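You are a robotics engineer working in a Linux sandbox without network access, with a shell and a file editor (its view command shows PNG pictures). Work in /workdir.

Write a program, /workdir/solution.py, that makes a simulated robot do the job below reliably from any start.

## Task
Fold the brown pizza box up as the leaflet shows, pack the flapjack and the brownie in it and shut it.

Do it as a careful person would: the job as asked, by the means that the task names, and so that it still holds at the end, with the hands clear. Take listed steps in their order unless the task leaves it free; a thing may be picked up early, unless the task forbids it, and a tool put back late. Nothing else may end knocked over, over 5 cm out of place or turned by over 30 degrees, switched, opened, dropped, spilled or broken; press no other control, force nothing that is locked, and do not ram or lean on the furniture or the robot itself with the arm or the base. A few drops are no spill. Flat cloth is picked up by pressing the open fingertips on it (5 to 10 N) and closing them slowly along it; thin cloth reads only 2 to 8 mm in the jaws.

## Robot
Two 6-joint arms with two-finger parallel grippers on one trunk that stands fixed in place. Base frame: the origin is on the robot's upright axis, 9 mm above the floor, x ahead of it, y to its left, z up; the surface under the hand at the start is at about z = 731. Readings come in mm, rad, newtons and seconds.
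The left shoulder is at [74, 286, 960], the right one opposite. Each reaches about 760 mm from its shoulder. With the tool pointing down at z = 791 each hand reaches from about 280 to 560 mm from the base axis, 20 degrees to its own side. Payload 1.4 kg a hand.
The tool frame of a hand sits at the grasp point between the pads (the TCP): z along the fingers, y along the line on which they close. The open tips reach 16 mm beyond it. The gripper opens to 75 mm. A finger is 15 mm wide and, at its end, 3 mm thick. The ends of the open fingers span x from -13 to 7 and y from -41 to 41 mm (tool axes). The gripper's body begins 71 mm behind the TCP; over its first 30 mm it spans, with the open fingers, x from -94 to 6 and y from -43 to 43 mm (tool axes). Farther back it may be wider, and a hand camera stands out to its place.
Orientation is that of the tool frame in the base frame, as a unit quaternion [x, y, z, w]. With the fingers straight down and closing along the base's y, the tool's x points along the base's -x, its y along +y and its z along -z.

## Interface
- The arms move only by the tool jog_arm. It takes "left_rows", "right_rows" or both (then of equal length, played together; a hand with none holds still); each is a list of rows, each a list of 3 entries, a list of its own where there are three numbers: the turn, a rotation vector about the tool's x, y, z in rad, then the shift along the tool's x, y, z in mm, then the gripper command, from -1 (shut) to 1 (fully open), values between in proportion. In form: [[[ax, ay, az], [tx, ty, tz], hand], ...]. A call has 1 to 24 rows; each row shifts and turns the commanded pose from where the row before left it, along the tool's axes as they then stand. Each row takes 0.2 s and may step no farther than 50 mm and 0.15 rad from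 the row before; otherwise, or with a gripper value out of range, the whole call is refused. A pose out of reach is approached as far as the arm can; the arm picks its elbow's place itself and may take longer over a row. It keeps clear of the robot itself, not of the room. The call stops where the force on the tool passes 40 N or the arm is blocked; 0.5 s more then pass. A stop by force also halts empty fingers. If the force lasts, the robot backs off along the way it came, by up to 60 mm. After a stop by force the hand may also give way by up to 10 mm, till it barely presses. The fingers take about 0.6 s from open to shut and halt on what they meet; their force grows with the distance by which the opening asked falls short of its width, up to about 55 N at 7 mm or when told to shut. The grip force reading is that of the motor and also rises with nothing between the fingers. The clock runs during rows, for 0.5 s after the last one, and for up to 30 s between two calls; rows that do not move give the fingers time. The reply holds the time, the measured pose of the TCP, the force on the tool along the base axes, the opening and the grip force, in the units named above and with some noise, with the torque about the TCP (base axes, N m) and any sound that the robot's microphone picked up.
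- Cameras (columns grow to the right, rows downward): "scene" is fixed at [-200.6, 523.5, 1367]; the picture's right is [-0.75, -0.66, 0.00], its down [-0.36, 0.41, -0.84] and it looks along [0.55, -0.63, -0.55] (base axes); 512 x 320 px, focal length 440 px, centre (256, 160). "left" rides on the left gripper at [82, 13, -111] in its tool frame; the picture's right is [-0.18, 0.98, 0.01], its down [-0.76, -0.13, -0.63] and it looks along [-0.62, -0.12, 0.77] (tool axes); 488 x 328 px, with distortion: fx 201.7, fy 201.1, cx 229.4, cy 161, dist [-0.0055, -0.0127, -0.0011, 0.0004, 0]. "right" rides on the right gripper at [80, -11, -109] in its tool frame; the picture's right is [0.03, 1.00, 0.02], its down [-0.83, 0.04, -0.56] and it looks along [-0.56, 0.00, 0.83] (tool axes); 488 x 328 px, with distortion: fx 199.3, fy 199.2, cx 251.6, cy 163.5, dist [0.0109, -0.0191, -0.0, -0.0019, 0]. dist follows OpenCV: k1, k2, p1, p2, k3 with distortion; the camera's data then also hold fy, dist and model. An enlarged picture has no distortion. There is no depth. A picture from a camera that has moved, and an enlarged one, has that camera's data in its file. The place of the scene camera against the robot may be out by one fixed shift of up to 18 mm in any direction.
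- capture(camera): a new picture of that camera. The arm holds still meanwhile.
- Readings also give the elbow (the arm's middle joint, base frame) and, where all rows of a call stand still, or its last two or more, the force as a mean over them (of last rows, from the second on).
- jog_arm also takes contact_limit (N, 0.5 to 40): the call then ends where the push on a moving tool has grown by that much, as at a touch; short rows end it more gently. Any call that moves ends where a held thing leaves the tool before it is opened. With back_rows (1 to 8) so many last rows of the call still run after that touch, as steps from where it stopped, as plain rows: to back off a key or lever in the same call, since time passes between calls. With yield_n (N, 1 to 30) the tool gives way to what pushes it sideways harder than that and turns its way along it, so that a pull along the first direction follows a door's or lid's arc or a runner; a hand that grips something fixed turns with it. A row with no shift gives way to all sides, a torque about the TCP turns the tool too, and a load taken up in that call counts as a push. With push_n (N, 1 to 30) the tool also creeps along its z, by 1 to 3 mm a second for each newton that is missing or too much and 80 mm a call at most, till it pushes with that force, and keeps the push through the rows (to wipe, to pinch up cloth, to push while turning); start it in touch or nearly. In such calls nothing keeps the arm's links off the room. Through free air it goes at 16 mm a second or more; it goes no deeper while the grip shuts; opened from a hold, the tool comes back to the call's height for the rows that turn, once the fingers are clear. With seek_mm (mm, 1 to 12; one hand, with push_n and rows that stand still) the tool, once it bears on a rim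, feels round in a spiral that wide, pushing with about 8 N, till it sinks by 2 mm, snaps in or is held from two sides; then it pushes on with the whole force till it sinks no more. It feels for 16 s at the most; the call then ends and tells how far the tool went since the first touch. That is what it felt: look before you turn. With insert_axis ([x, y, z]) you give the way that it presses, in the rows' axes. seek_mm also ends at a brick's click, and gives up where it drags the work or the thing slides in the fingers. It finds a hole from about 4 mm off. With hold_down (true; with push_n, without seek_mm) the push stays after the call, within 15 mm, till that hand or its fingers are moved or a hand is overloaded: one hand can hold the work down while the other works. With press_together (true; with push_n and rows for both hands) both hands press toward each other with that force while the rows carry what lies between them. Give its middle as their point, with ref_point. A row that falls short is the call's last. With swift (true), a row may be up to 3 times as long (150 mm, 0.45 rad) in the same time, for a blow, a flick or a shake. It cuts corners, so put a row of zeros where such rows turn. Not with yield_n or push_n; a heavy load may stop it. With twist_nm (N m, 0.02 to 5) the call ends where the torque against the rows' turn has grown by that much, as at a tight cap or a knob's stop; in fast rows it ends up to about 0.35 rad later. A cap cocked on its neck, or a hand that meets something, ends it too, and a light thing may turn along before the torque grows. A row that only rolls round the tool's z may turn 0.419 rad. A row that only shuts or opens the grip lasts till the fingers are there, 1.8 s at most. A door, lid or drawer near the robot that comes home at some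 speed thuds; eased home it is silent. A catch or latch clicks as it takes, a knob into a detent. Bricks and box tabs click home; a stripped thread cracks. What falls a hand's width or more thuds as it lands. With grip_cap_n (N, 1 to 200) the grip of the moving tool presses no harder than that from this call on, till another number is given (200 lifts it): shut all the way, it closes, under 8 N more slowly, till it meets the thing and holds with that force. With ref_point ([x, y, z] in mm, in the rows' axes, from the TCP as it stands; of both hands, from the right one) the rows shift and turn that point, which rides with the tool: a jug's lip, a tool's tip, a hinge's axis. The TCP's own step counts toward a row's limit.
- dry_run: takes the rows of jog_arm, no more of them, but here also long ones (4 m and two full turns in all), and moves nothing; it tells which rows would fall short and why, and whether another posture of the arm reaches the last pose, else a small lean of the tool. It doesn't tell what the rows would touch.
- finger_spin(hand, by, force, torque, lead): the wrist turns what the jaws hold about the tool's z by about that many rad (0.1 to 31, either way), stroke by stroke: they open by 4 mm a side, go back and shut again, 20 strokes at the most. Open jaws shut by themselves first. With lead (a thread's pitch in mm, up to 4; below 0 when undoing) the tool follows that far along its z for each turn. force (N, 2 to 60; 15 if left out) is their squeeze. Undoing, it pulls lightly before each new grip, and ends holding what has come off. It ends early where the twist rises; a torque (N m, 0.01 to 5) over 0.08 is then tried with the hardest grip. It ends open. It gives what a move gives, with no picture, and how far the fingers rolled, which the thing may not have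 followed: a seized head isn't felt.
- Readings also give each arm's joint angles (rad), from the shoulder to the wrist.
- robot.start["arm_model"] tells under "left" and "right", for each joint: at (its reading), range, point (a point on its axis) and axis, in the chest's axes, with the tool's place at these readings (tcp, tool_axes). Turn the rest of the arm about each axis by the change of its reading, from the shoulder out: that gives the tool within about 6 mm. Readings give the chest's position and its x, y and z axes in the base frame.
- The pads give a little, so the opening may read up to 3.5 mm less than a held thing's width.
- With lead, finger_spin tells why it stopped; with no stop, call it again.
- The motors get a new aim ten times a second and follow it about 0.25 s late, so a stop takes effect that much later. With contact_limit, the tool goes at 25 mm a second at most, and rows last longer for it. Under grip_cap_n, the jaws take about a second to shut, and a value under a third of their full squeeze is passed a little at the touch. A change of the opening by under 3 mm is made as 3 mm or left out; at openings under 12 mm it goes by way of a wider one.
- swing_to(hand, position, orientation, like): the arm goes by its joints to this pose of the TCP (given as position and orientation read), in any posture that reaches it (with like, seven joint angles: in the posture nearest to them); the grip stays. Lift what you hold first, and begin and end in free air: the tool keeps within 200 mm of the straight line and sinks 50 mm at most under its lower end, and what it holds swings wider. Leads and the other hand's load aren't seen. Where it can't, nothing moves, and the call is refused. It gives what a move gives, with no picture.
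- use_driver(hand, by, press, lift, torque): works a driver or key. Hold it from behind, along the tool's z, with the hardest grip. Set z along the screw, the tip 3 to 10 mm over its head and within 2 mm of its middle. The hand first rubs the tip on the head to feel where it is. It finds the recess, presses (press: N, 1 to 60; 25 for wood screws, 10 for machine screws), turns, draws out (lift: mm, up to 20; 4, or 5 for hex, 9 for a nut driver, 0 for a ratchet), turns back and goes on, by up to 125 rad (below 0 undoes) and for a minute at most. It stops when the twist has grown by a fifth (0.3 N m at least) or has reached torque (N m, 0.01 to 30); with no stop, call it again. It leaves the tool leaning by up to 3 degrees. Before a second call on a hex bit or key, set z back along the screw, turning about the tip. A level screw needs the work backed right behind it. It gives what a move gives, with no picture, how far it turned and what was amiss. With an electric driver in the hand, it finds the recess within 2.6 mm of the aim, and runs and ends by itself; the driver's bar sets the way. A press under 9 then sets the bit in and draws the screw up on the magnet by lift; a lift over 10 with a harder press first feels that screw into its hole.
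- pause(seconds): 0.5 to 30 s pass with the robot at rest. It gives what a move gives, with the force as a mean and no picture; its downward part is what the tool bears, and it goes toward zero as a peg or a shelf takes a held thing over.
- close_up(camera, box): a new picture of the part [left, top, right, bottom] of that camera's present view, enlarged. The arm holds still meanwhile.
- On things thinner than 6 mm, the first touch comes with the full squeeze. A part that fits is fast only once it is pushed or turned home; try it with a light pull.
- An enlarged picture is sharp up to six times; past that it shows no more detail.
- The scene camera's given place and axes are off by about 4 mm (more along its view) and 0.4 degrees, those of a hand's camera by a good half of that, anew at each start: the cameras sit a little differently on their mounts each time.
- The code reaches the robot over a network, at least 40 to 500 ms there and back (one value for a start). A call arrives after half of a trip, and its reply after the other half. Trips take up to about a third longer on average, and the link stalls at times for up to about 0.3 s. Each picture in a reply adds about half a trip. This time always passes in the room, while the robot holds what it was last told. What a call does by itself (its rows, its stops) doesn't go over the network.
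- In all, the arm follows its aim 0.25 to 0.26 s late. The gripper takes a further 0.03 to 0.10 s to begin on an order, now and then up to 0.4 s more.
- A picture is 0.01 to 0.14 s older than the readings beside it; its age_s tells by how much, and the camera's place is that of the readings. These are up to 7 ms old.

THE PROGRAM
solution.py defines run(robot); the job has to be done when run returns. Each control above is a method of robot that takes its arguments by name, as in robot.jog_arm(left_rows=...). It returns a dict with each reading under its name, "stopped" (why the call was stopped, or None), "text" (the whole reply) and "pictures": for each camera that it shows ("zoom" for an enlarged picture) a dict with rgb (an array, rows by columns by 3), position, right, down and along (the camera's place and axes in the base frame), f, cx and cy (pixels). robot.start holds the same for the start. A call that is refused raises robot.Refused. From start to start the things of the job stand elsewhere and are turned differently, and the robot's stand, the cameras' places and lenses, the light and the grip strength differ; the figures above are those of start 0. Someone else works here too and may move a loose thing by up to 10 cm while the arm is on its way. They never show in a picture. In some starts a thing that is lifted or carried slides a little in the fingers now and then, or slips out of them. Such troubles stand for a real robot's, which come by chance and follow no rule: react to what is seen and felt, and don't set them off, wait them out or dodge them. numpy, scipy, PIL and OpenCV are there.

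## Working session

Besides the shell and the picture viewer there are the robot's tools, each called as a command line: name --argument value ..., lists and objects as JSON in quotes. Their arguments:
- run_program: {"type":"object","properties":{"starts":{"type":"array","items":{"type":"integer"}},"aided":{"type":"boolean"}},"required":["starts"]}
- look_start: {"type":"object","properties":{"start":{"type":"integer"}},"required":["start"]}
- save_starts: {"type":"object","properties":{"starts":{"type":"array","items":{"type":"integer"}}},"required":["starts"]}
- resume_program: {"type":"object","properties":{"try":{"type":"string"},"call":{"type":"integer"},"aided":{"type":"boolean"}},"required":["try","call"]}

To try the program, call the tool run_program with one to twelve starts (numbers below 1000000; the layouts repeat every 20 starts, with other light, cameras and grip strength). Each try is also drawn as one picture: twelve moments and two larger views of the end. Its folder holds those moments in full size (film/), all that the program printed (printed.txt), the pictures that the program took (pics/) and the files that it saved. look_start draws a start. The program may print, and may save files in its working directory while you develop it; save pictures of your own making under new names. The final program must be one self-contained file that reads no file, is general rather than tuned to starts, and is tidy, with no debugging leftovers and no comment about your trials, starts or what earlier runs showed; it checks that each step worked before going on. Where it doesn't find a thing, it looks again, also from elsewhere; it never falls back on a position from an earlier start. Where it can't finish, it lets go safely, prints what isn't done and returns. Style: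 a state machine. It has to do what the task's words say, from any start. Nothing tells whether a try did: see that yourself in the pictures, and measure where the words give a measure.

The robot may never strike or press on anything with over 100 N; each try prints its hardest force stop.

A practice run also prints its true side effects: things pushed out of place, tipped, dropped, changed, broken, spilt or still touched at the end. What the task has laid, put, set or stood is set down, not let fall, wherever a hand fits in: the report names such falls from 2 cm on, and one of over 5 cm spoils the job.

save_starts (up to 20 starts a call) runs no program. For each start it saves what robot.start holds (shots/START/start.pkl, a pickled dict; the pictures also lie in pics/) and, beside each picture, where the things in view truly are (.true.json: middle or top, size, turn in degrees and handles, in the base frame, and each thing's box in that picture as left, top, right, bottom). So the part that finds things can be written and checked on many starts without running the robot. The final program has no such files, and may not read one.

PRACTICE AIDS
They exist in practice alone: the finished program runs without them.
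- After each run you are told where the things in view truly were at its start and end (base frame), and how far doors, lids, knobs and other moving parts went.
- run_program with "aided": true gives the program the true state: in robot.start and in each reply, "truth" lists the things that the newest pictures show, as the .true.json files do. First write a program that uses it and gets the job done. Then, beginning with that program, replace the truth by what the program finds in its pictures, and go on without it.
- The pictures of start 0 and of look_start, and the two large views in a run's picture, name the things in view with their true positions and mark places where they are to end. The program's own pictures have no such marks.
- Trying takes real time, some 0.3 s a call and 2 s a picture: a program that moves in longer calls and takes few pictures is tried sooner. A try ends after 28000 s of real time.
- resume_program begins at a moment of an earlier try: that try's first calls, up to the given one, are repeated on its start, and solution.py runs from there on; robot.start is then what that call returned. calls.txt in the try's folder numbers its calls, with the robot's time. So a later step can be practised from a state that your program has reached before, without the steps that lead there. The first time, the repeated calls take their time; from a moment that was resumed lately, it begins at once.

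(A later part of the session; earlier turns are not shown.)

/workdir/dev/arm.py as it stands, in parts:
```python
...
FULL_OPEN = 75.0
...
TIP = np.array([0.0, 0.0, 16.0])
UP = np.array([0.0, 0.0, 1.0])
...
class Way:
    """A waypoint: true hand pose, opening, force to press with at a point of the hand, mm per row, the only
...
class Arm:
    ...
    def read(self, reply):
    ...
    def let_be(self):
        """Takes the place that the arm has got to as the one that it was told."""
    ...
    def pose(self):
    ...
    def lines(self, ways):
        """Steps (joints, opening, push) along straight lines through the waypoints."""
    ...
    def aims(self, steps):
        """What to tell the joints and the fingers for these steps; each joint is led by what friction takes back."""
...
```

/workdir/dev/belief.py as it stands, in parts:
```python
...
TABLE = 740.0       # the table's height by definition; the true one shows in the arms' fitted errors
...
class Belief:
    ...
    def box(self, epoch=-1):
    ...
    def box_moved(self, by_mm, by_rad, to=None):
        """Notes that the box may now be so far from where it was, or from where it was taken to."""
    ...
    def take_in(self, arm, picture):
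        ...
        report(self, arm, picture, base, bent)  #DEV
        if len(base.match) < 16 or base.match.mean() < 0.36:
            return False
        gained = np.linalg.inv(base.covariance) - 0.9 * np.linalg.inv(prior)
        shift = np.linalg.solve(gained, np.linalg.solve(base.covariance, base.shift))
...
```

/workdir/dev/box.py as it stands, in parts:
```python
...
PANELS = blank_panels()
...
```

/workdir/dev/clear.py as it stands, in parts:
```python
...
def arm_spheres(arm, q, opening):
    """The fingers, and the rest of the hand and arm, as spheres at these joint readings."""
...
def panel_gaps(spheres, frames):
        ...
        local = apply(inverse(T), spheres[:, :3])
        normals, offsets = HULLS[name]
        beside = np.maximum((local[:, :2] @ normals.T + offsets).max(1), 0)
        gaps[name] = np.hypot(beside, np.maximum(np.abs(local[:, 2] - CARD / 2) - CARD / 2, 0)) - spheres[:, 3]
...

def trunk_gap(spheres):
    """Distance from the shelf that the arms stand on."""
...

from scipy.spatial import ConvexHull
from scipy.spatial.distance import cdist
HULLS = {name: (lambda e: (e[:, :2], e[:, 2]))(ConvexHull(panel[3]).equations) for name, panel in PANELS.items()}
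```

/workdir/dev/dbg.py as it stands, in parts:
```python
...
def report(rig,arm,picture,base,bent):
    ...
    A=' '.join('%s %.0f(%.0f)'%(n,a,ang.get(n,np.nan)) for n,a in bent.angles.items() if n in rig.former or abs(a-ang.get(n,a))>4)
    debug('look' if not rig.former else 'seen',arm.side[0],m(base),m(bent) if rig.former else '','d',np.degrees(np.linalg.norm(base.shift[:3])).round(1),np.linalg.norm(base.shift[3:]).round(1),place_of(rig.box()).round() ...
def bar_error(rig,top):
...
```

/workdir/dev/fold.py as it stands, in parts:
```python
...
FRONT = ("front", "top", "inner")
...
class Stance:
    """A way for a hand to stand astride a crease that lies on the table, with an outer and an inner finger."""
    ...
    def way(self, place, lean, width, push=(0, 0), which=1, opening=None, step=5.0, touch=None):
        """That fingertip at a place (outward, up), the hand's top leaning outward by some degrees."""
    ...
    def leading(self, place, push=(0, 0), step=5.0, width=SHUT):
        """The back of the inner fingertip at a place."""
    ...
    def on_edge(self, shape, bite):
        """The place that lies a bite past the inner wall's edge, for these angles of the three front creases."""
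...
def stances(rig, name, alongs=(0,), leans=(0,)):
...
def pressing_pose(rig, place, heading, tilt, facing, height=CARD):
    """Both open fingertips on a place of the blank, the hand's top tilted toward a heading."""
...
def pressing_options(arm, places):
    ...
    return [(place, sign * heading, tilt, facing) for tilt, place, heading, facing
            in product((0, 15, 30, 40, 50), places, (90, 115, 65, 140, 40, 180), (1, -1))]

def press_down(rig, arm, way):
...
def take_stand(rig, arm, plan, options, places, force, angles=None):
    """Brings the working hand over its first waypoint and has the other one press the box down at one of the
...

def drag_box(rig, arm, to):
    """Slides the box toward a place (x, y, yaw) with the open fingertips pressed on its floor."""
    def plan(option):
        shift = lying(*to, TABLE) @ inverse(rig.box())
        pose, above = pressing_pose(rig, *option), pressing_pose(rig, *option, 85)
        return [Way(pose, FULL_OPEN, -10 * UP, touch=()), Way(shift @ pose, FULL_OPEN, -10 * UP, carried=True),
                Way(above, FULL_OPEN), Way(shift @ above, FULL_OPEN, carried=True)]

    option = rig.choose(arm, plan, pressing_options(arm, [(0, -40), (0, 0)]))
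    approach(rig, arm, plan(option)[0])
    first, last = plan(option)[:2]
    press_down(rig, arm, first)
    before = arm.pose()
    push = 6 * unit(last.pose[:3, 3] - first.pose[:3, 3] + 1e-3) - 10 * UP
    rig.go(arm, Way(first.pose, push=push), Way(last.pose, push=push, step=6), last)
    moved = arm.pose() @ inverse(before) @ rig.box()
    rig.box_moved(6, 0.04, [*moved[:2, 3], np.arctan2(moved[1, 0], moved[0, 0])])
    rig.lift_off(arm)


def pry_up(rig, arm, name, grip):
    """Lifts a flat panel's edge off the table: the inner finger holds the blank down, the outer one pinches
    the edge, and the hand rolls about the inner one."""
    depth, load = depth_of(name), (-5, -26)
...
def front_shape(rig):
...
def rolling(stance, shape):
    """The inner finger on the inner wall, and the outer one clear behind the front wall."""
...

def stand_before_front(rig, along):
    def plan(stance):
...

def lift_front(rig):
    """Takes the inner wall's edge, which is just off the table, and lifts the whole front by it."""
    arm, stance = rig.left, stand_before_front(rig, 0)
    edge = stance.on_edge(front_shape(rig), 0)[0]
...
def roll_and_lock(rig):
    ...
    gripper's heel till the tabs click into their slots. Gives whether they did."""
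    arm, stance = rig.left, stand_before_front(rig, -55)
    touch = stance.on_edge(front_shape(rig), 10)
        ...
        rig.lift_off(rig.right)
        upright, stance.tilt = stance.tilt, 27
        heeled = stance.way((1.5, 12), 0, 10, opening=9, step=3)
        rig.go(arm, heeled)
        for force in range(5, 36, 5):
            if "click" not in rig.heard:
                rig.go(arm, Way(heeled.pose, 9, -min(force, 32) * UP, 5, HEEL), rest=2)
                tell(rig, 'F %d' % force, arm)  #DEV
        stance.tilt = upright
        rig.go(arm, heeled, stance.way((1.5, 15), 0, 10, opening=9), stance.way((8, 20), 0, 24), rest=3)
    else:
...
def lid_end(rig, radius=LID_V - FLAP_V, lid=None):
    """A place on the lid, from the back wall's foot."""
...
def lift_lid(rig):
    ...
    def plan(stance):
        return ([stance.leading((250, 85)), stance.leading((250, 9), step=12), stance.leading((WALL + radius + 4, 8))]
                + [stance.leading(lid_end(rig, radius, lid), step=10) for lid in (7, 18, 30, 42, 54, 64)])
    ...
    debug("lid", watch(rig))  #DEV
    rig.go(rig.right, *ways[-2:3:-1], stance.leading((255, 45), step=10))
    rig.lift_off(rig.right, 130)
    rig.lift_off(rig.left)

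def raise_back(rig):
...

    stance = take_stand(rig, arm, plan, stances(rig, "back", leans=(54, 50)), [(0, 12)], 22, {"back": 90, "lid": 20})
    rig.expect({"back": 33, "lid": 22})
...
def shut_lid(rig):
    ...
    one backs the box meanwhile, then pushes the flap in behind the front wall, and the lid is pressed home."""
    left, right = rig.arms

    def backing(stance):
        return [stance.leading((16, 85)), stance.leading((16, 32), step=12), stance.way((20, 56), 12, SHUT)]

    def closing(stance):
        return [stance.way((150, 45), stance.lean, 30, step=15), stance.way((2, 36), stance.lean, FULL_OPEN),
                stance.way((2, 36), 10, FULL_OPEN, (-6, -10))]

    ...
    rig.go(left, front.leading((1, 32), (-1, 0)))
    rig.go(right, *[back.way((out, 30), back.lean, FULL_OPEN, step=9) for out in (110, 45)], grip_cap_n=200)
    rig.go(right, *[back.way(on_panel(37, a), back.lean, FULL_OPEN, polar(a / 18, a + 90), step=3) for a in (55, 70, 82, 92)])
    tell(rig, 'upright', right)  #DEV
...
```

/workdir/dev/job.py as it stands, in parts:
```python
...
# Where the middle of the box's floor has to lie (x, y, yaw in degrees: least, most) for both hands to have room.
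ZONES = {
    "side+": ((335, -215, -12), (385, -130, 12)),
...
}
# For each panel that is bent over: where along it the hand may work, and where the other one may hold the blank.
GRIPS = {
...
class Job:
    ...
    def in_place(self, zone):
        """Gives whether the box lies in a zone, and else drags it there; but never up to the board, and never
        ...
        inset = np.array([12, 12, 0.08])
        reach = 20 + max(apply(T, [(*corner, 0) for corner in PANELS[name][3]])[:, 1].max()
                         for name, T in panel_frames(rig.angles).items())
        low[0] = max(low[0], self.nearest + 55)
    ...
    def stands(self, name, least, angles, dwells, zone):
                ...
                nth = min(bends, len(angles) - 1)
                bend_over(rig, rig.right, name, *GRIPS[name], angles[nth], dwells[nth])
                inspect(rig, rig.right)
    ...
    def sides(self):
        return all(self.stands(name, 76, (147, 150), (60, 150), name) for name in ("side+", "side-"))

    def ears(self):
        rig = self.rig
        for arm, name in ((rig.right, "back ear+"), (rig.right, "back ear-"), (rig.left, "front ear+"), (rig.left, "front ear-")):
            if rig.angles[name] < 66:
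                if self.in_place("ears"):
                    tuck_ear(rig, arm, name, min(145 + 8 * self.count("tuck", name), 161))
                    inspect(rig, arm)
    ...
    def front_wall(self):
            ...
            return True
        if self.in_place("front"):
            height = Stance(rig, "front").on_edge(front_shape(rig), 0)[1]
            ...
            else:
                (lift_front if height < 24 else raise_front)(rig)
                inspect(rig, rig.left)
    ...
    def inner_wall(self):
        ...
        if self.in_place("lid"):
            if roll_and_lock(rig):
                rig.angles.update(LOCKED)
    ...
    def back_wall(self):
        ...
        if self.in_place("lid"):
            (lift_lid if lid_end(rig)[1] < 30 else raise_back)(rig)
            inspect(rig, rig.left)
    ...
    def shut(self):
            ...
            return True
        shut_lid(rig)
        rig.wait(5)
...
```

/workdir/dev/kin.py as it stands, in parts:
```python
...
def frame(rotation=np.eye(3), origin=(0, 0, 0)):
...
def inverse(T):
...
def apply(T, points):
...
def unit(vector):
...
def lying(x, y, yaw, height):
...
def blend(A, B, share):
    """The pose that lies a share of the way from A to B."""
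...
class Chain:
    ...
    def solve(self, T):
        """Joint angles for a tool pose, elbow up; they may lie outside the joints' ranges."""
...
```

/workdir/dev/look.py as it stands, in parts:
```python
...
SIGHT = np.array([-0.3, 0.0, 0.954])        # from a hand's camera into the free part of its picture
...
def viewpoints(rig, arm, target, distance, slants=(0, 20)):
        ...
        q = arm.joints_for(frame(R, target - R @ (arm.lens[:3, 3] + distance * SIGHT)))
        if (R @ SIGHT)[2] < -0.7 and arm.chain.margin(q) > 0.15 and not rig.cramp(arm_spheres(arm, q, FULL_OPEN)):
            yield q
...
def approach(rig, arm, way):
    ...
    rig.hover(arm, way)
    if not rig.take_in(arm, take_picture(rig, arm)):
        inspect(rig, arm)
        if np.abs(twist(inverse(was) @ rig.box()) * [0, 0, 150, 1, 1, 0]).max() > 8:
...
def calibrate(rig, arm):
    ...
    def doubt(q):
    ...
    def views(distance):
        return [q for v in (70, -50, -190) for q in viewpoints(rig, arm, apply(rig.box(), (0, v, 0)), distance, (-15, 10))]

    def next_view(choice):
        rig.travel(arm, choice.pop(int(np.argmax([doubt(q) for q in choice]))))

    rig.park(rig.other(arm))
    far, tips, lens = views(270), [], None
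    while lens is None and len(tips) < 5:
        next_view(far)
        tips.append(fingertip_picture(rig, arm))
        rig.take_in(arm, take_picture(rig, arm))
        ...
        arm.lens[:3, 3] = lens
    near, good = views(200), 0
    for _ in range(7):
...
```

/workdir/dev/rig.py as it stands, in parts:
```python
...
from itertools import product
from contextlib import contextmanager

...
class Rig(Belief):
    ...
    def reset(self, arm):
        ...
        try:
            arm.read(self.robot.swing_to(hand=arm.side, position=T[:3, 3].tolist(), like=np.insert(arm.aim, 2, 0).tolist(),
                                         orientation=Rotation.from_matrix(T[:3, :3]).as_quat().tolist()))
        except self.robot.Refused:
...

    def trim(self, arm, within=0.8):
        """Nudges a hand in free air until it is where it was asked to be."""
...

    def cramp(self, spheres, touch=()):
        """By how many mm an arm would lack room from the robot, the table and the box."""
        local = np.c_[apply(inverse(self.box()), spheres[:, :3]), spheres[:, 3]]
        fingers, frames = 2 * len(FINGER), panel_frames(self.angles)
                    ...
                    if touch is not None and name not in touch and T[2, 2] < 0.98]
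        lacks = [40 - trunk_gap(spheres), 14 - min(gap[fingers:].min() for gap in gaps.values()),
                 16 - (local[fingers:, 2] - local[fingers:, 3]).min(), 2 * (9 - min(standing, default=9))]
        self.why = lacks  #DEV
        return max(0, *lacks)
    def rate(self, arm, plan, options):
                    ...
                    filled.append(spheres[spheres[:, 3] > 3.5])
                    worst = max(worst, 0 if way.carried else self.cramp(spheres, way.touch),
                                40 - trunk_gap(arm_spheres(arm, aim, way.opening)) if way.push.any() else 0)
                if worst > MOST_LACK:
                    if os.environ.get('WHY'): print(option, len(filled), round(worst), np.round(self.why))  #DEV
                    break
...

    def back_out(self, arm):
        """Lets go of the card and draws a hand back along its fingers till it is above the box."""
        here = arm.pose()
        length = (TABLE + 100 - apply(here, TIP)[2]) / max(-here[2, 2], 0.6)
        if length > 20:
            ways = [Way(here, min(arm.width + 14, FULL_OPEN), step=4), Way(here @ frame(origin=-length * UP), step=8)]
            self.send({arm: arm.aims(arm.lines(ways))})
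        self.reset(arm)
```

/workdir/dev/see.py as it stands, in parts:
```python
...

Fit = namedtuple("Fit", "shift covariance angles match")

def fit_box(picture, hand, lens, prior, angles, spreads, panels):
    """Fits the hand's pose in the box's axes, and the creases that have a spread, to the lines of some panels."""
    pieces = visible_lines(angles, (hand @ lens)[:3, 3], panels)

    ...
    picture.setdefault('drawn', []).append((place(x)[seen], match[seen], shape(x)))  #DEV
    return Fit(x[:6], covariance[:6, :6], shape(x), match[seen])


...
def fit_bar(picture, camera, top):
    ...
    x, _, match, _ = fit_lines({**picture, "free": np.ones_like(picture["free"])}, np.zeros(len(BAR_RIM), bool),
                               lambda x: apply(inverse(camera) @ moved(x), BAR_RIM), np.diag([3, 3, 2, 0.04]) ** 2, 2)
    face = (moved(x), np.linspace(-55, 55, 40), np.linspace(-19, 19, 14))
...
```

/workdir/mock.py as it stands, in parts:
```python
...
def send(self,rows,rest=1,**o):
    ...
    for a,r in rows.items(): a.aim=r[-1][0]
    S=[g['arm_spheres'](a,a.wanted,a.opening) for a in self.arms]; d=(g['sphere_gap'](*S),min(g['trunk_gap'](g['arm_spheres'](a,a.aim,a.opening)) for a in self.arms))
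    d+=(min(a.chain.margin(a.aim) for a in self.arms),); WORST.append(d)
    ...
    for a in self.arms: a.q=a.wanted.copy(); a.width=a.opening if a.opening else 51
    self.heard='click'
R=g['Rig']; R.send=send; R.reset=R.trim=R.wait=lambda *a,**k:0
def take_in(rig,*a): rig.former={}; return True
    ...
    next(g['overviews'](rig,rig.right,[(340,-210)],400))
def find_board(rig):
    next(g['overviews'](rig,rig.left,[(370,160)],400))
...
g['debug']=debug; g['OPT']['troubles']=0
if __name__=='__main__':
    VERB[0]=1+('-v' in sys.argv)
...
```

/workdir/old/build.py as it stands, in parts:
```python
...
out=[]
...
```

```bash
cd /workdir && python3 - <<'E'
def sub(p,*pairs):
    s=open(p).read()
    for a,b in zip(pairs[::2],pairs[1::2]):
        assert a in s,(p,a); s=s.replace(a,b)
    open(p,'w').write(s)
open('/workdir/ed.py','w').write('''def sub(p,*pairs):
    p=p if '.' in p else 'dev/%s.py'%p; s=open(p).read()
    for a,b in zip(pairs[::2],pairs[1::2]):
        assert a in s,(p,a); s=s.replace(a,b)
    open(p,'w').write(s)
def cut(p,a,b,new):
    p=p if '.' in p else 'dev/%s.py'%p; s=open(p).read(); i=s.index(a); j=s.index(b,i+1) if b else len(s)
    open(p,'w').write(s[:i]+new+s[j:])
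''')
E
python3 - <<'E'
from ed import *
sub('see','"shift covariance angles match")','"shift covariance angles match weakest")',
'''    return Fit(x[:6], covariance[:6, :6], shape(x), match[seen])
''','''    ways = unit(np.diff(folded(pieces, shape(x))[seen], axis=1)[:, 0])[:, :2] ** 2
    return Fit(x[:6], covariance[:6, :6], shape(x), match[seen], (match[seen] @ ways / (ways.sum(0) + 1)).min())
''',
'''to the lines of some panels."""''','''to the lines of some panels.
    Gives also each seen piece's match, and the mean match of those that run across or along the box, if less."""''',
"np.diag([3, 3, 2, 0.04])","np.diag([3, 3, 0.5, 0.04])")
sub('belief','''        if len(base.match) < 16 or base.match.mean() < 0.36:
            return False
''','''        if len(base.match) < 16 or base.match.mean() < 0.38 or base.weakest < 0.28:
            return False
        if base.shift @ np.linalg.solve(prior, base.shift) > 8:
            self.box_moved(8, 0.04)
''')
sub('dbg',"m(base),m(bent)","m(base),'%.2f'%base.weakest,m(bent)")
sub('rig','''    def cramp(self, spheres, touch=()):
        """By how many mm an arm would lack room from the robot, the table and the box."""
''','''    def cramp(self, spheres, touch=(), aloft=True):
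        """By how many mm an arm would lack room from the robot, the box and the table; aloft, also from what
        may lie on the table."""
''',
'''        lacks = [40 - trunk_gap(spheres), 14 - min(gap[fingers:].min() for gap in gaps.values()),
                 16 - (local[fingers:, 2] - local[fingers:, 3]).min(), 2 * (9 - min(standing, default=9))]
''','''        heights = local[:, 2] - local[:, 3]
        lacks = [trunk_lack(spheres), 14 - min(gap[fingers:].min() for gap in gaps.values()),
                 58 - heights.min() if aloft else 16 - heights[fingers:].min(), 2 * (9 - min(standing, default=9))]
''',
"self.cramp(spheres, way.touch),","self.cramp(spheres, way.touch, False),",
"40 - trunk_gap(arm_spheres(arm, aim, way.opening))","trunk_lack(arm_spheres(arm, aim, way.opening))")
cut('rig','    def back_out(',None,'''    def back_out(self, arm):
        """Lets go of the card and draws a hand back above the box: along its fingers, or else upward."""
        for back in (-arm.pose()[:3, 2], UP, unit((0.6, 0, 1))):
            here = arm.pose()
            length = (TABLE + 100 - apply(here, TIP)[2]) / max(back[2], 0.6)
            if length > 25:
                ways = [Way(here, min(arm.width + 14, FULL_OPEN), step=4), Way(frame(origin=length * back) @ here, step=8)]
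                with suppress(Trouble):
                    self.send({arm: arm.aims(arm.lines(ways))})
            self.reset(arm)
            if length <= 25:
                return
''')
sub('rig',"from contextlib import contextmanager","from contextlib import contextmanager, suppress")
cut('rig',"        try:\n            arm.read(self.robot.swing_to","    def trim",'''        with suppress(self.robot.Refused):
            arm.read(self.robot.swing_to(hand=arm.side, position=T[:3, 3].tolist(), like=np.insert(arm.aim, 2, 0).tolist(),
                                         orientation=Rotation.from_matrix(T[:3, :3]).as_quat().tolist()))

''')
cut('clear','def trunk_gap',None,'''def trunk_lack(spheres):
    """How much too near the spheres are to the shelf that the arms stand on."""
    out = np.abs(spheres[:, :3] - [0, 0, 840]) - [150, 440, 25]
    return 1.5 * (40 - (np.linalg.norm(np.maximum(out, 0), axis=1) + np.minimum(out.max(1), 0) - spheres[:, 3]).min())
''')
sub('clear','''  #DEV

''','''  #DEV
from scipy.spatial import ConvexHull
from scipy.spatial.distance import cdist

HULLS = {name: ConvexHull(panel[3]).equations for name, panel in PANELS.items()}

''','''        normals, offsets = HULLS[name]
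        beside = np.maximum((local[:, :2] @ normals.T + offsets).max(1), 0)''','''        beside = np.maximum((local[:, :2] @ HULLS[name][:, :2].T + HULLS[name][:, 2]).max(1), 0)''')
sub('look',"if (R @ SIGHT)[2] < -0.7 and","if max((R @ SIGHT)[2], R[2, 2]) < -0.72 and",
'''        return [q for v in (70, -50, -190) for q in viewpoints(rig, arm, apply(rig.box(), (0, v, 0)), distance, (-15, 10))]
''','''        spots = apply(rig.box(), [(0, v, 0) for v in ((70, -50, -190) if arm is rig.right else (150, 50, -60))])
        return [q for spot in spots for q in viewpoints(rig, arm, spot, distance, (-15, 10))]
''','''    def next_view(choice):
        rig.travel(arm, choice.pop(int(np.argmax([doubt(q) for q in choice]))))
''','''    def next_view(choice):
        rig.travel(arm, choice.pop(int(np.argmax([doubt(q) for q in choice]))))

    def look():
        if not rig.take_in(arm, take_picture(rig, arm)):
            find_box(rig)
            rig.park(rig.other(arm))
''','''        rig.take_in(arm, take_picture(rig, arm))
        lens =''','''        look()
        lens =''')
cut('look',"    near, good =","def find_board",'''    near = views(215)
    for _ in range(4):
        next_view(near)
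        look()


''')
sub('fold','''        return [stance.way((150, 45), stance.lean, 30, step=15), stance.way((2, 36), stance.lean, FULL_OPEN),
                stance.way((2, 36), 10, FULL_OPEN, (-6, -10))]''','''        return [stance.way((behind, 85), 50, 30), stance.way((behind, 30), stance.lean, 30, step=14),
                stance.way((2, 36), stance.lean, FULL_OPEN), stance.way((2, 36), 10, FULL_OPEN, (-6, -10))]''',
'''    left, right = rig.arms

    def backing''','''    left, right = rig.arms
    behind = max(lid_end(rig)[0] + 45, 110)

    def backing''',
'''    rig.go(right, *[back.way((out, 30), back.lean, FULL_OPEN, step=9) for out in (110, 45)], grip_cap_n=200)
''','''    rig.go(right, closing(back)[1], back.way((110, 30), back.lean, 30, step=12),
           *[back.way((out, 30), back.lean, FULL_OPEN, step=8) for out in (110, 45)], grip_cap_n=200)
''')
sub('mock.py',"min(g['trunk_gap'](g['arm_spheres'](a,a.aim,a.opening)) for a in self.arms)","min(40-g['trunk_lack'](g['arm_spheres'](a,a.aim,a.opening))/1.5 for a in self.arms)","d[1]<20","d[1]<32")
E
cat > feas.py <<'E'
"""feasibility maps: feas.py step..."""
from mock import *
import itertools
VERB[0]=0
S={'side+':80,'side-':80}; EARS={e+' ear'+k:78 for e in('front','back') for k in '+-'}; LK={**S,**EARS,**g['LOCKED']}; W={**LK,'wing+':94,'wing-':94}; ALL={**W,'flap':60}
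def bend(n,to):
    def f(r): g['pry_up'](r,r.right,n,17); r.former={}; g['bend_over'](r,r.right,n,*g['GRIPS'][n],to,0)
    return f
ear=lambda n:lambda r:g['tuck_ear'](r,r.left if 'front' in n else r.right,n,150)
def front(r): g['pry_up'](r,r.right,'inner',17); g['lift_front'](r); g['raise_front'](r)
def back(r): g['lift_lid'](r); g['raise_back'](r)
STEPS={'side+':({},bend('side+',147)),'side-':({'side+':80},bend('side-',147)),'be+':(S,ear('back ear+')),'be-':(S,ear('back ear-')),
 'fe+':({**S,'back ear+':78,'back ear-':78},ear('front ear+')),'fe-':({**S,**EARS,'front ear-':0},ear('front ear-')),'front':({**S,**EARS},front),
 'lock':({**S,**EARS,'front':58,'top':20,'inner':22},g['roll_and_lock']),'wing+':(LK,bend('wing+',165)),'wing-':({**LK,'wing+':94},bend('wing-',165)),'flap':(W,bend('flap',132)),
 'back':(ALL,back),'shut':({**ALL,'back':33,'lid':22},g['shut_lid'])}
def test(step,x,y,yaw):
    m=Mock(9); r=g['Rig'](m); put(r,x,y,np.radians(yaw)); r.angles.update(STEPS[step][0]); LACK[:]=[0]; WORST[:]=[]
    for a in r.arms: a.q=g['PARKED'].copy(); a.let_be()
    try: STEPS[step][1](r)
    except g['Trouble'] as e:
        if VERB[0]: print(e)
        return '  - '
    w=np.min(WORST,0); return '%3.0f%s'%(max(LACK),'h' if w[0]<8 else 't' if w[1]<32 else 'm' if w[2]<.02 else ' ')
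if __name__=='__main__':
  if sys.argv[1]=='one': VERB[0]=2; print(test(sys.argv[2],*map(float,sys.argv[3:6]))); sys.exit()
  xs=(330,355,380,405,430); yaws=eval(os.environ.get('YAW','(-12,0,12)'))
  for step in sys.argv[1:]:
    ys=(-60,-90,-120,-150) if list(STEPS).index(step)>6 else (-120,-160,-200,-230)
    print(step,'x',xs,'yaw',yaws)
    for y in ys: print('%5d'%y,' |'.join(''.join(test(step,x,y,a) for x in xs) for a in yaws),flush=True)
E
export OMP_NUM_THREADS=1 OPENBLAS_NUM_THREADS=1; (python3 feas.py side+ side- be+ be- fe+ fe- > /tmp/f1.txt 2>&1 &  python3 feas.py front lock wing+ wing- flap back shut > /tmp/f2.txt 2>&1; wait); cat /tmp/f1.txt /tmp/f2.txt
```

```text
side+ x (330, 355, 380, 405, 430) yaw (-12, 0, 12)
 -120   1   0   0   0   2  |  0   0   2   0   1  |  0   0   1   2   - 
 -160   0   0   0   0   0  |  0   0   0   0   1  |  0   0   1   3   - 
 -200   0   0   0   1   1  |  0   0   1   1   2  |  0   1   1   1   - 
 -230   0   1   1   1   1  |  0   1   1   1   5  |  1   1   1   1   - 
side- x (330, 355, 380, 405, 430) yaw (-12, 0, 12)
 -120   -   -   2t  2   2  |  -   6t  1   1   1  | 14t  5   1   2   0 
 -160   -   -   2t  2   2  |  -   6t  0   1   1  | 14t  1   1   1   1 
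 -200   -   -   2t  1   2  |  -   6t  2   1   1  | 14t  1   1   1   1 
 -230   -   -   2t  1   1  |  -   6t  1   1   1  | 14t  1   1   1   1 
be+ x (330, 355, 380, 405, 430) yaw (-12, 0, 12)
 -120   1   1   1   1   1  |  1   1   1   1   1  |  1   1   1   2   2 
 -160   1   1   1   1   1  |  1   1   1   1   2  |  1   1   1   1   2 
 -200   1   1   1   1   1  |  1   1   1   1   2  |  1   1   1   1   1 
 -230   1   1   1   2   2  |  1   1   1   2   2  |  1   1   1   1   1 
be- x (330, 355, 380, 405, 430) yaw (-12, 0, 12)
 -120   -   -   1   1   1  | 10   1   1   1   1  |  1   1   1   1   1 
 -160   -   -   1   1   1  | 10   1   1   1   1  |  1   1   1   1   1 
 -200   -   -   1   1   1  | 11   1   1   1   1  |  1   1   1   1   1 
 -230   -   -   1   1   1  | 11   1   1   1   1  |  1   1   1   1   1 
fe+ x (330, 355, 380, 405, 430) yaw (-12, 0, 12)
 -120   2   2   2   -   -  |  1   1   2   2   2  |  1   1   1   1   1 
 -160   2   2   -   -   -  |  1   1   2   2   -  |  1   1   1   1   1 
 -200   2   -   -   -   -  |  1   1   2   6   -  |  1   1   1   2   2 
 -230   -   -   -   -   -  |  1   2   2   -   -  |  1   1   2   2   8 
fe- x (330, 355, 380, 405, 430) yaw (-12, 0, 12)
 -120   1   1   0   0   0  | 10   1   1   0   0  |  -   -   3   0   0 
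 -160   1   1   0   0   0  | 10   2   1   0   0  |  -   -   3   0   0 
 -200   1   1   0   1   1  |  -   3   1   1   1  |  -   -   3   0   1 
 -230   1   1   1   1   1  |  -   3   1   1   1  |  -   -   3   1   1 
front x (330, 355, 380, 405, 430) yaw (-12, 0, 12)
 -120   0   0   0   1   1  |  0   0   0   0   1  |  0t  0   0   0   0 
 -160   0   0   0   1   1  |  0   0   0   0   1  |  0t  0   0   0   1 
 -200   0   1   1   1   1  |  0   1   1   1   2  |  0t  0   1   2   2 
 -230   1   1   2   1   2  |  2   2   2   2   2  | 11   1   1   2   2 
lock x (330, 355, 380, 405, 430) yaw (-12, 0, 12)
  -60   1   0   -   -   -  |  0t  0t  0   0   -  |  1t  0t  0t  0   0 
  -90   1   0m  -   -   -  |  0t  0t  0   -   -  |  1t  0t  0t  0   0m
 -120   0m  -   -   -   -  |  0t  0t  -   -   -  |  1t  0t  0t  0   - 
 -150   -   -   -   -   -  |  0t  -   -   -   -  |  1t  0t  0t  -   - 
wing+ x (330, 355, 380, 405, 430) yaw (-12, 0, 12)
  -60   1   1   1   1   1  |  1   1   2   2   2  |  2   5  12   -   - 
  -90   1   1   2   1   1  |  2   2   2  12  14  |  2   6  14   -   - 
 -120   2   2   4t  2  14  |  2  12  14  14  14  | 15  14   -   -   - 
 -150  15t 12t 14t 14  14  | 15  15  14   -   -  |  -   -   -   -   - 
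wing- x (330, 355, 380, 405, 430) yaw (-12, 0, 12)
  -60   -   -   -   8t  2  |  -   3t  2   2  15  |  1   1   2  15  15 
  -90   -   -   -   -  15  |  -   4t 15  15   -  |  2  15  15   -   - 
 -120   -   -   -   -   -  |  -  15t  -   -   -  | 15  15   -   -   - 
 -150   -   -   -   -   -  |  -   -   -   -   -  |  -   -   -   -   - 
flap x (330, 355, 380, 405, 430) yaw (-12, 0, 12)
  -60   9t  7   1   1   2  |  1   1   1   1  15  |  1   1   1  15  15 
  -90  10t  7   1   -   -  |  1   1  15  15  15  |  1  15  15  15   - 
 -120  10t 15  15  15   -  | 15  15  15   -   -  | 15  15   -   -   - 
 -150  15t 15t  -   -   -  | 15   -   -   -   -  |  -   -   -   -   - 
back x (330, 355, 380, 405, 430) yaw (-12, 0, 12)
  -60   -  14  14  14  14  | 14m 14m 14  14  14  | 14  15  15  15  15 
  -90   -   -  14  14  14  |  -  14  14  14  14  | 15m 15   -  15   - 
 -120   -   -  14m 14  14  |  -  14  14  14  15  |  -   -   -   -   - 
 -150   -   -  14  14  14  |  -   -  15m 15  15  |  -   -   -   -   - 
shut x (330, 355, 380, 405, 430) yaw (-12, 0, 12)
  -60   1   1   0   0   0  |  0   0   0   0   0  |  1   1   1   1   1 
  -90   4   1   0   0   0  |  0   0   0   0   0  |  1   1   1   1   1 
 -120   1   0   0   0   1  |  0   0   0   0   1  |  1   1   1   1   1 
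 -150   2t  0   0   -   1  |  1   1   1   1   1  | 14   5   1   1   2 
```

```bash
cd /workdir && export OMP_NUM_THREADS=1; WHY=1 python3 feas.py one back 380 -90 0 2>&1 | grep "^((0, 12)\|choose" | tail -62 | awk 'NR%1==0' | grep -v " 180,\| 140,\| 40, [0-9]*, " | cut -c1-110; WHY=1 python3 feas.py one lock 380 -120 0 2>&1 | head -12 | cut -c1-150
```

```text
  File "/tmp/mock_sol_8282.py", line 997, in choose_both
('front', -55, -20, 1, 24) 3 21 [ 21. -32. -81.   0.]
('front', -55, 30, 1, 24) 2 49 [-189.  -58.  -91.    0.]
('front', -55, -30, 1, 24) 1 29 [  29. -103. -117.    0.]
('front', -55, 40, 1, 24) 0 21 [  29. -103. -117.    0.]
('front', -55, -40, 1, 24) 1 59 [ 59. -96. -93.   0.]
((0, -45), -115, 0, 1) 0 49 [-214. -110. -151.    0.]
((0, -45), -140, 0, 1) 0 107 [-178. -107. -151.    0.]
((0, -45), -180, 0, 1) 0 93 [-147. -104. -151.    0.]
((-25, -45), -90, 0, 1) 1 22 [-172.  -17.  -69.   22.]
((-25, -45), -115, 0, 1) 0 52 [-177. -109. -151.    0.]
((-25, -45), -140, 0, 1) 0 111 [-141. -104. -151.    0.]
((-25, -45), -180, 0, 1) 0 88 [-111. -101. -151.    0.]
```

```bash
cd /workdir && export OMP_NUM_THREADS=1; sed -i 's/round(worst), np.round(self.why))/round(worst), np.round(getattr(self, "why", 0)), q.round(2).tolist())/' dev/rig.py; WHY=1 python3 feas.py one back 380 -90 0 2>&1 | grep "^((0, 12)\|choose" | tail -62 | grep -v " 180,\| 140,\| 115,\| 40, [0-9]*, " | cut -c1-130; WHY=1 python3 feas.py one lock 380 -120 0 2>&1 | grep -v "^((\|^pair" | cut -c1-150
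```

```text
((0, 12), 90, 0, 1) 0 56 [-36. -35. -32.   0.] [0.81, 0.97, 1.31, 0.87, 1.56, 2.38]
((0, 12), 90, 0, -1) 0 15 [-36. -35. -32.   0.] [0.92, 1.36, 0.52, 1.26, 1.55, -0.65]
((0, 12), 65, 0, 1) 1 31 [-195.   31.  -69.   12.] [0.79, 1.03, 1.18, 0.93, 1.56, 1.92]
((0, 12), 65, 0, -1) 1 36 [-167.   36.  -69.   30.] [0.95, 1.22, 0.79, 1.13, 1.55, -1.06]
((0, 12), 90, 15, 1) 0 51 [-117.   50.  -69.    5.] [0.74, 0.86, 1.61, 0.5, 1.36, 2.33]
((0, 12), 90, 15, -1) 1 50 [-210.   50.  -69.    5.] [0.87, 1.03, 1.17, 0.75, 1.39, -0.68]
((0, 12), 65, 15, 1) 1 30 [-221.   24.  -46.   30.] [0.7, 0.99, 1.33, 0.75, 1.3, 1.85]
((0, 12), 65, 15, -1) 1 49 [-182.   49.  -69.   21.] [0.87, 1.06, 1.1, 0.87, 1.32, -1.12]
((0, 12), 90, 30, 1) 0 49 [-74.  50. -69.   8.] [0.67, 0.83, 1.83, 0.14, 1.15, 2.32]
((0, 12), 90, 30, -1) 1 33 [-210.   33.  -43.  -37.] [0.8, 0.86, 1.54, 0.35, 1.2, -0.69]
((0, 12), 65, 30, 1) 1 32 [-238.   19.  -17.   32.] [0.62, 1.02, 1.42, 0.61, 1.04, 1.78]
((0, 12), 65, 30, -1) 1 27 [-201.   27.  -43.  -17.] [0.77, 0.97, 1.31, 0.67, 1.06, -1.18]
((0, 12), 90, 40, 1) 0 51 [-38.  52. -43. -36.] [0.63, 0.87, 1.93, -0.11, 1.01, 2.33]
((0, 12), 90, 40, -1) 2 24 [-212.   24.  -98.    0.] [0.75, 0.63, 1.65, 0.33, 1.06, -0.68]
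((0, 12), 65, 40, 1) 1 37 [-243.   28.    4.   37.] [0.57, 1.06, 1.44, 0.53, 0.86, 1.75]
((0, 12), 65, 40, -1) 2 26 [-232.   26.  -98.    0.] [0.71, 0.81, 1.31, 0.8, 0.88, -1.22]
((0, 12), 90, 50, 1) 0 57 [-29.  51. -16. -30.] [0.59, 0.94, 1.99, -0.38, 0.87, 2.38]
((0, 12), 65, 50, 1) 1 42 [-235.   28.   25.   42.] [0.53, 1.13, 1.43, 0.47, 0.68, 1.72]
((0, 12), 65, 50, -1) 1 20 [-227.    6.   12.   20.] [0.65, 0.96, 1.47, 0.46, 0.71, -1.24]
[0] ! choose right (('back', 0, 20, -1, 54), ((0, 12), 90, 50, -1)) 14.4 7 1 ['take_stand']
('front', -55, -20, 1, 24) 3 21 [ 21. -32. -81.   0.] [0.93, 0.72, 1.69, 0.52, 1.84, 0.91]
('front', -55, 30, 1, 24) 2 49 [-189.  -58.  -91.    0.] [0.71, 1.57, 0.24, 1.76, 1.22, 0.64]
('front', -55, -30, 1, 24) 1 29 [  29. -103. -117.    0.] [0.58, 0.05, 2.53, -0.09, 1.54, 0.71]
('front', -55, 40, 1, 24) 0 21 [  29. -103. -117.    0.] [0.39, 1.09, 1.11, 1.56, 1.0, 0.05]
('front', -55, -40, 1, 24) 1 59 [ 59. -96. -93.   0.] [0.67, 0.0, 2.67, -0.32, 1.72, 0.77]
[0] ! choose left (('front', -55, 0, 1, 24), ((0, -125), -90, 0, 1)) 0.3 4 74 ['take_stand']
[0] [0.72, 1.46, 0.46, 1.6, 1.25, 0.65] []
the left hand can't reach
  - 
```

```bash
cd /workdir && export OMP_NUM_THREADS=1; python3 - <<'E'
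from ed import *
sub('mock.py',"    self.heard='click'\n","    if self.left.push[2]<-29: self.heard='click'\n")
sub('fold','[(0, 12)], 22, {"back": 90, "lid": 20})','[(0, 12), (0, 40)], 22, {"back": 90, "lid": 3})',"(0, 15, 30, 40, 50), places","(0, 15, 30, 38, 45), places")
E
python3 feas.py one lock 355 -90 0 2>&1 | cut -c1-150; python3 feas.py one lock 380 -90 12 2>&1 | cut -c1-150; grep choose runs/043_start9/debug.txt | cut -c1-150
```

```text
[0] ! choose left (('front', -55, 0, 1, 24), ((0, -125), -90, 0, 1)) 0.3 3 74 ['take_stand']
close: hands 94 trunk 30 margin 0.33 ['follow', 'go']
close: hands 100 trunk 29 margin 0.33 ['follow', 'go']
close: hands 109 trunk 28 margin 0.33 ['follow', 'go']
  0t
[0] ! choose left (('front', -55, 0, 1, 24), ((0, -125), -90, 0, 1)) 0.3 3 77 ['take_stand']
close: hands 90 trunk 32 margin 0.56 ['follow', 'go']
close: hands 94 trunk 25 margin 0.56 ['follow', 'go']
close: hands 100 trunk 24 margin 0.56 ['follow', 'go']
close: hands 109 trunk 22 margin 0.56 ['follow', 'go']
  0t
[228] ! choose right ((0, -30), -65, 0, 1) 0.1
[232] ! choose left (('front', -55, 0, 1, 24), ((0, -125), -90, 0, 1)) 0.3 4 78
[281] ! choose right ((0, -70), -90, 0, -1) 0.0
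[286] ! choose right ('wing+', 0, 0, 1, 0) 0.0
[298] ! choose right (('wing+', 0, 0, 1, 12), ((-45, -175), 90, 40, -1)) 1.5 62 11
[328] ! choose right ('wing-', -20, 30, 1, 0) 1.2
[340] ! choose right ('wing-', -20, 30, 1, 0) 1.2
[349] ! choose right ('wing-', -20, 30, 1, 0) 1.2
[357] ! choose right ('wing-', -20, 30, 1, 0) 1.5
[368] ! choose right (('wing-', -20, -20, -1, 5), ((15, -170), 115, 40, -1)) 6.8 88 5
[399] ! choose right ('flap', 0, 0, -1, 0) 0.1
[410] ! choose right (('flap', 25, 0, -1, 12), ((-35, -185), 90, 40, -1)) 9.9 19 3
```

```bash
cd /workdir && export OMP_NUM_THREADS=1; python3 - <<'E'
from ed import *
cut('fold','def stand_before_front','def lift_front','''def heeled(stance):
    """Both walls pinched near one end, the hand tilted so that its heel lies on their ridge."""
    return Stance(stance.rig, "front", stance.along, 27).way((1.5, 12), 0, 10, opening=9, step=3)


def stand_before_front(rig, locking=False):
    def plan(stance):
        ways = [stance.leading((110, 85)), stance.leading(stance.on_edge(shape, 0) + (10, 0)),
                rolling(stance, (60, 20, 20)), rolling(stance, (95, 40, 40))]
        return ways + [rolling(stance, (88, 52, 104)), stance.way((2, 17), 0, 18), heeled(stance)] * locking

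    shape = front_shape(rig)
    options = stances(rig, "front", leans=(24,))
    if locking:
        options = [Stance(rig, "front", along, tilt, 1, 24) for tilt, along in product((0, 7, -7), (-55, -45, -62))]
    return take_stand(rig, rig.left, plan, options, [(0, -45), (-25, -45), (0, -125)], 16, dict.fromkeys(FRONT, 90))


''')
sub('fold','stand_before_front(rig, 0)','stand_before_front(rig)','stand_before_front(rig, -55)','stand_before_front(rig, True)',
'''        upright, stance.tilt = stance.tilt, 27
        heeled = stance.way((1.5, 12), 0, 10, opening=9, step=3)
        rig.go(arm, heeled)
''','''        rig.go(arm, heeled(stance))
''','Way(heeled.pose','Way(heeled(stance).pose','''        stance.tilt = upright
        rig.go(arm, heeled,''','''        rig.go(arm, heeled(stance),''',
'''    return Stance(stance.rig, "front", stance.along, 27).way((1.5, 12), 0, 10, opening=9, step=3)
''','''    return Way(Stance(stance.rig, "front", stance.along, 27).way((1.5, 12), 0, 10).pose, 9, step=3, on_box=True)
''','carried=True','on_box=True')
sub('arm','carried','on_box','whether the box has been on_box along','whether the box is no obstacle at all')
sub('rig','way.carried','way.on_box')
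sub('feas.py',"xs=(330,355,380,405,430)","xs=(335,350,365,380,395)","(-60,-90,-120,-150)","(-50,-80,-95,-110)")
E
export YAW="(-3,4,11)"; (python3 feas.py lock back > /tmp/f1.txt 2>&1 &  python3 feas.py wing+ wing- flap > /tmp/f2.txt 2>&1; wait); cat /tmp/f1.txt /tmp/f2.txt
```

```text
lock x (335, 350, 365, 380, 395) yaw (-3, 4, 11)
  -50   1   0t  0   0   3  |  8t  1t  0   0   0  |  -  10t  1   0   0 
  -80   1   0   0   4   -  |  8t  1t  0   0   1  |  -  10t  1   0   0 
  -95   1   0   1  11   -  |  8t  1t  0   0   5  |  -  10t  1   0   0 
 -110   1   1   7   -   -  |  8t  1t  1   1  13  |  -  10t  1   0   0 
back x (335, 350, 365, 380, 395) yaw (-3, 4, 11)
  -50   1   1   1   1   1m |  1   1   1   1   1  |  2m  2   2   2   2 
  -80   1m  1m  -   1   1  |  1   1m  1   1   2m |  2   2   2m  2   2 
  -95   1   1   1   1   1  |  2   2   2   2   2  |  2m  2   2   2m  2 
 -110   4   1   1   1   1m |  2   2   2   2   2  |  2   2   2   2   4 
wing+ x (335, 350, 365, 380, 395) yaw (-3, 4, 11)
  -50   1   1   1   1   1  |  1   1   2   2   2  |  2   2   2   9  13 
  -80   1   2   2   2   2  |  2   2   2   2   2  |  2   2   4  11  14 
  -95   2   2   2   2   2  |  2   2   2   2   2  |  2   4   4  12   - 
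 -110   2   2   2   2   2  |  2   2   2   4  11  |  3   4   6   -   - 
wing- x (335, 350, 365, 380, 395) yaw (-3, 4, 11)
  -50   -  14t  2   2   2  |  1   1   1   2   2  |  2   1   2   2   2 
  -80   -   -   2   2   2  |  2   2   2   2   2  |  2   2   2   2   2 
  -95   -   -   2   2   2  |  2t  2   2   2  11  |  2   2   2   9   - 
 -110   -   -   3   4   -  |  2t  2   4   -   -  |  2   3   -   -   - 
flap x (335, 350, 365, 380, 395) yaw (-3, 4, 11)
  -50   2   2   2   2   2  |  2   2   2   2   2  |  2   2   2   2   2 
  -80   2   2   2   2   2  |  2   2   2   2   2  |  2   2   2   2   8 
  -95   2   2   2   2   3  |  2   2   2   2   -  |  2   2   2   -   - 
 -110   2   2   2   -   -  |  2   2  14   -   -  |  2  12   -   -   - 
```

```bash
cd /workdir && export OMP_NUM_THREADS=1; python3 - <<'E'
from ed import *
cut('job','ZONES = {','# For each panel','''ZONES = {"walls": ((370, -225, -1), (398, -120, 12)), "lid": ((356, -100, -1), (380, -50, 9))}
''')
sub('job','(60, 150), name)','(60, 150), "walls")','self.in_place("ears")','self.in_place("walls")','self.in_place("front")','self.in_place("walls")',
'''        reach = 20 + max(apply(T, [(*corner, 0) for corner in PANELS[name][3]])[:, 1].max()
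                         for''','''        reach = 1.1 * max(apply(T, [(*corner, 0) for corner in PANELS[name][3]])[:, 1].max()
                          for''')
cut('fold','def drag_box','def pry_up','''def drag_box(rig, arm, to):
    """Slides the box toward a place (x, y, yaw) with the open fingertips pressed on its floor."""
    def plan(option):
        shift = lying(*to, TABLE) @ inverse(rig.box())
        pose, above = pressing_pose(rig, *option), pressing_pose(rig, *option, 85)
        return [Way(pose, FULL_OPEN, -18 * UP, touch=()), Way(shift @ pose, FULL_OPEN, -18 * UP, on_box=True),
                Way(above, FULL_OPEN), Way(shift @ above, FULL_OPEN, on_box=True)]

    option = rig.choose(arm, plan, pressing_options(arm, [(0, -40), (0, 0), (40, -40)]))
    approach(rig, arm, plan(option)[0])
    first, last = plan(option)[:2]
    press_down(rig, arm, first)
    before, path = arm.pose(), last.pose[:3, 3] - first.pose[:3, 3] + (1e-3, 0, 0)
    shares = np.linspace(0, 1, int(np.linalg.norm(path) / 35) + 2)[1:]
    axes = np.c_[unit(path), np.cross(UP, unit(path)), UP]
    rig.follow(arm, [Way(blend(first.pose, last.pose, share), step=5) for share in shares], [axes] * len(shares),
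               (0, -5, -18), (16, 5, -18), (5, 0, -18), 3)
    moved = arm.pose() @ inverse(before) @ rig.box()
    rig.box_moved(5, 0.05, [*moved[:2, 3], np.arctan2(moved[1, 0], moved[0, 0])])
    rig.lift_off(arm)


''')
sub('fold','''stance.leading((255, 45), step=10))
    rig.lift_off(rig.right, 130)
''','''stance.leading((250, 60), step=10), ways[0])
''',"stance.leading((250, 85)), stance.leading((250, 9)","stance.leading((250, 85), step=12), stance.leading((250, 9)")
E
(python3 mock.py 0 1 2 3 4 5 6 7 8 9 > /tmp/f1.txt 2>&1 &  python3 mock.py 10 11 12 13 14 15 16 17 18 19 > /tmp/f2.txt 2>&1; wait); cat /tmp/f1.txt /tmp/f2.txt | grep -v "^The box" | cut -c1-170
```

```text
[0] ! travel right 10 [7, 0, 0.05, 2] ['inspect', 'view', 'park']
0 ok 958.4000000000001 s
[0] ! travel right 8 [5, 0, 0.05, 2] ['inspect', 'view', 'park']
1 ok 938.4000000000001 s
[0] ! travel right 15 [15, 0, 0.65, 0] ['calibrate', 'next_view']
[0] ! travel right 34 [33, 1, 0.15, 0] ['calibrate', 'next_view']
[0] ! TROUBLE the right hand has no free way ['survey', 'calibrate', 'next_view', 'travel'] []
2 stopped
[0] ! travel right 34 [34, 1, 0.65, 0] ['calibrate', 'next_view']
[0] ! TROUBLE the right hand has no free way ['survey', 'calibrate', 'next_view', 'travel'] []
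3 stopped
[0] ! travel right 8 [5, 0, 0.05, 2] ['inspect', 'view', 'park']
4 ok 951.2 s
[0] ! travel right 8 [5, 0, 0.05, 2] ['inspect', 'view', 'park']
5 ok 930.6 s
[0] ! travel left 12 [0, 2, 0.95, 3] ['calibrate', 'next_view']
[0] [1.12, 0.69, 0.46, 1.28, 1.73, 1.65] ['calibrate', 'next_view', 'travel']
[0] ! TROUBLE the left hand can't reach ['survey', 'calibrate', 'next_view', 'travel', 'play'] []
6 stopped
[0] ! travel left 7 [0, 0, 0.95, 3] ['calibrate', 'next_view']
[0] ! travel right 8 [5, 0, 0.05, 2] ['inspect', 'view', 'park']
7 ok 965.4000000000001 s
[0] ! travel right 8 [5, 0, 0.05, 2] ['inspect', 'view', 'park']
8 ok 948.2 s
[0] ! travel left 9 [0, 2, 0.95, 3] ['calibrate', 'next_view']
close: hands 100 trunk 31 margin 0.41 ['inner_wall', 'roll_and_lock', 'follow', 'go']
close: hands 109 trunk 30 margin 0.41 ['inner_wall', 'roll_and_lock', 'follow', 'go']
[0] ! travel right 8 [5, 0, 0.05, 2] ['inspect', 'view', 'park']
9 ok 942.4000000000001 s
[0] ! travel right 8 [5, 0, 0.05, 2] ['inspect', 'view', 'park']
10 ok 975.6 s
[0] ! travel left 10 [0, 0, 0.95, 3] ['calibrate', 'next_view']
[0] ! travel left 9 [0, 0, 0.95, 3] ['calibrate', 'next_view']
[0] ! travel right 8 [5, 0, 0.05, 2] ['inspect', 'view', 'park']
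11 ok 951.4000000000001 s
[0] ! travel left 7 [0, 0, 0.95, 3] ['calibrate', 'next_view']
[0] ! travel left 8 [0, 0, 0.95, 3] ['calibrate', 'next_view']
[0] ! travel right 8 [5, 0, 0.05, 2] ['inspect', 'view', 'park']
[0] ! choose left (0, 0, 0) 9.9 ['pack_bar', 'pack_bar']
close: hands 371 trunk 26 margin 0.22 ['pack', 'pack_bar', 'pack_bar', 'go']
close: hands 378 trunk 25 margin 0.22 ['pack', 'pack_bar', 'pack_bar', 'go']
12 ok 957.8000000000001 s
[0] ! travel right 8 [5, 0, 0.05, 2] ['inspect', 'view', 'park']
[0] [0.21, 1.14, 0.48, 1.56, 1.36, -1.73] ['pack_bar', 'pack_bar', 'hover', 'travel']
[0] ! TROUBLE the left hand can't reach ['pack', 'pack_bar', 'pack_bar', 'hover', 'travel', 'play'] []
13 stopped
[0] ! travel right 8 [5, 0, 0.05, 2] ['inspect', 'view', 'park']
14 ok 949.4000000000001 s
[0] ! travel right 10 [7, 0, 0.05, 2] ['inspect', 'view', 'park']
15 ok 948.2 s
close: hands 91 trunk 31 margin 0.54 ['inner_wall', 'roll_and_lock', 'follow', 'go']
close: hands 105 trunk 32 margin 0.54 ['inner_wall', 'roll_and_lock', 'follow', 'go']
[0] ! travel right 8 [5, 0, 0.05, 2] ['inspect', 'view', 'park']
16 ok 968.6 s
[0] ! travel right 8 [5, 0, 0.05, 2] ['inspect', 'view', 'park']
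17 ok 947.0 s
close: hands 49 trunk 31 margin 0.22 ['survey', 'calibrate', 'next_view', 'travel']
[0] ! travel right 8 [5, 0, 0.05, 2] ['inspect', 'view', 'park']
18 ok 970.4000000000001 s
close: hands 93 trunk 32 margin 0.41 ['inner_wall', 'roll_and_lock', 'follow', 'go']
close: hands 100 trunk 31 margin 0.41 ['inner_wall', 'roll_and_lock', 'follow', 'go']
close: hands 109 trunk 31 margin 0.41 ['inner_wall', 'roll_and_lock', 'follow', 'go']
[0] ! travel right 8 [5, 0, 0.05, 2] ['inspect', 'view', 'park']
19 ok 957.6 s
```

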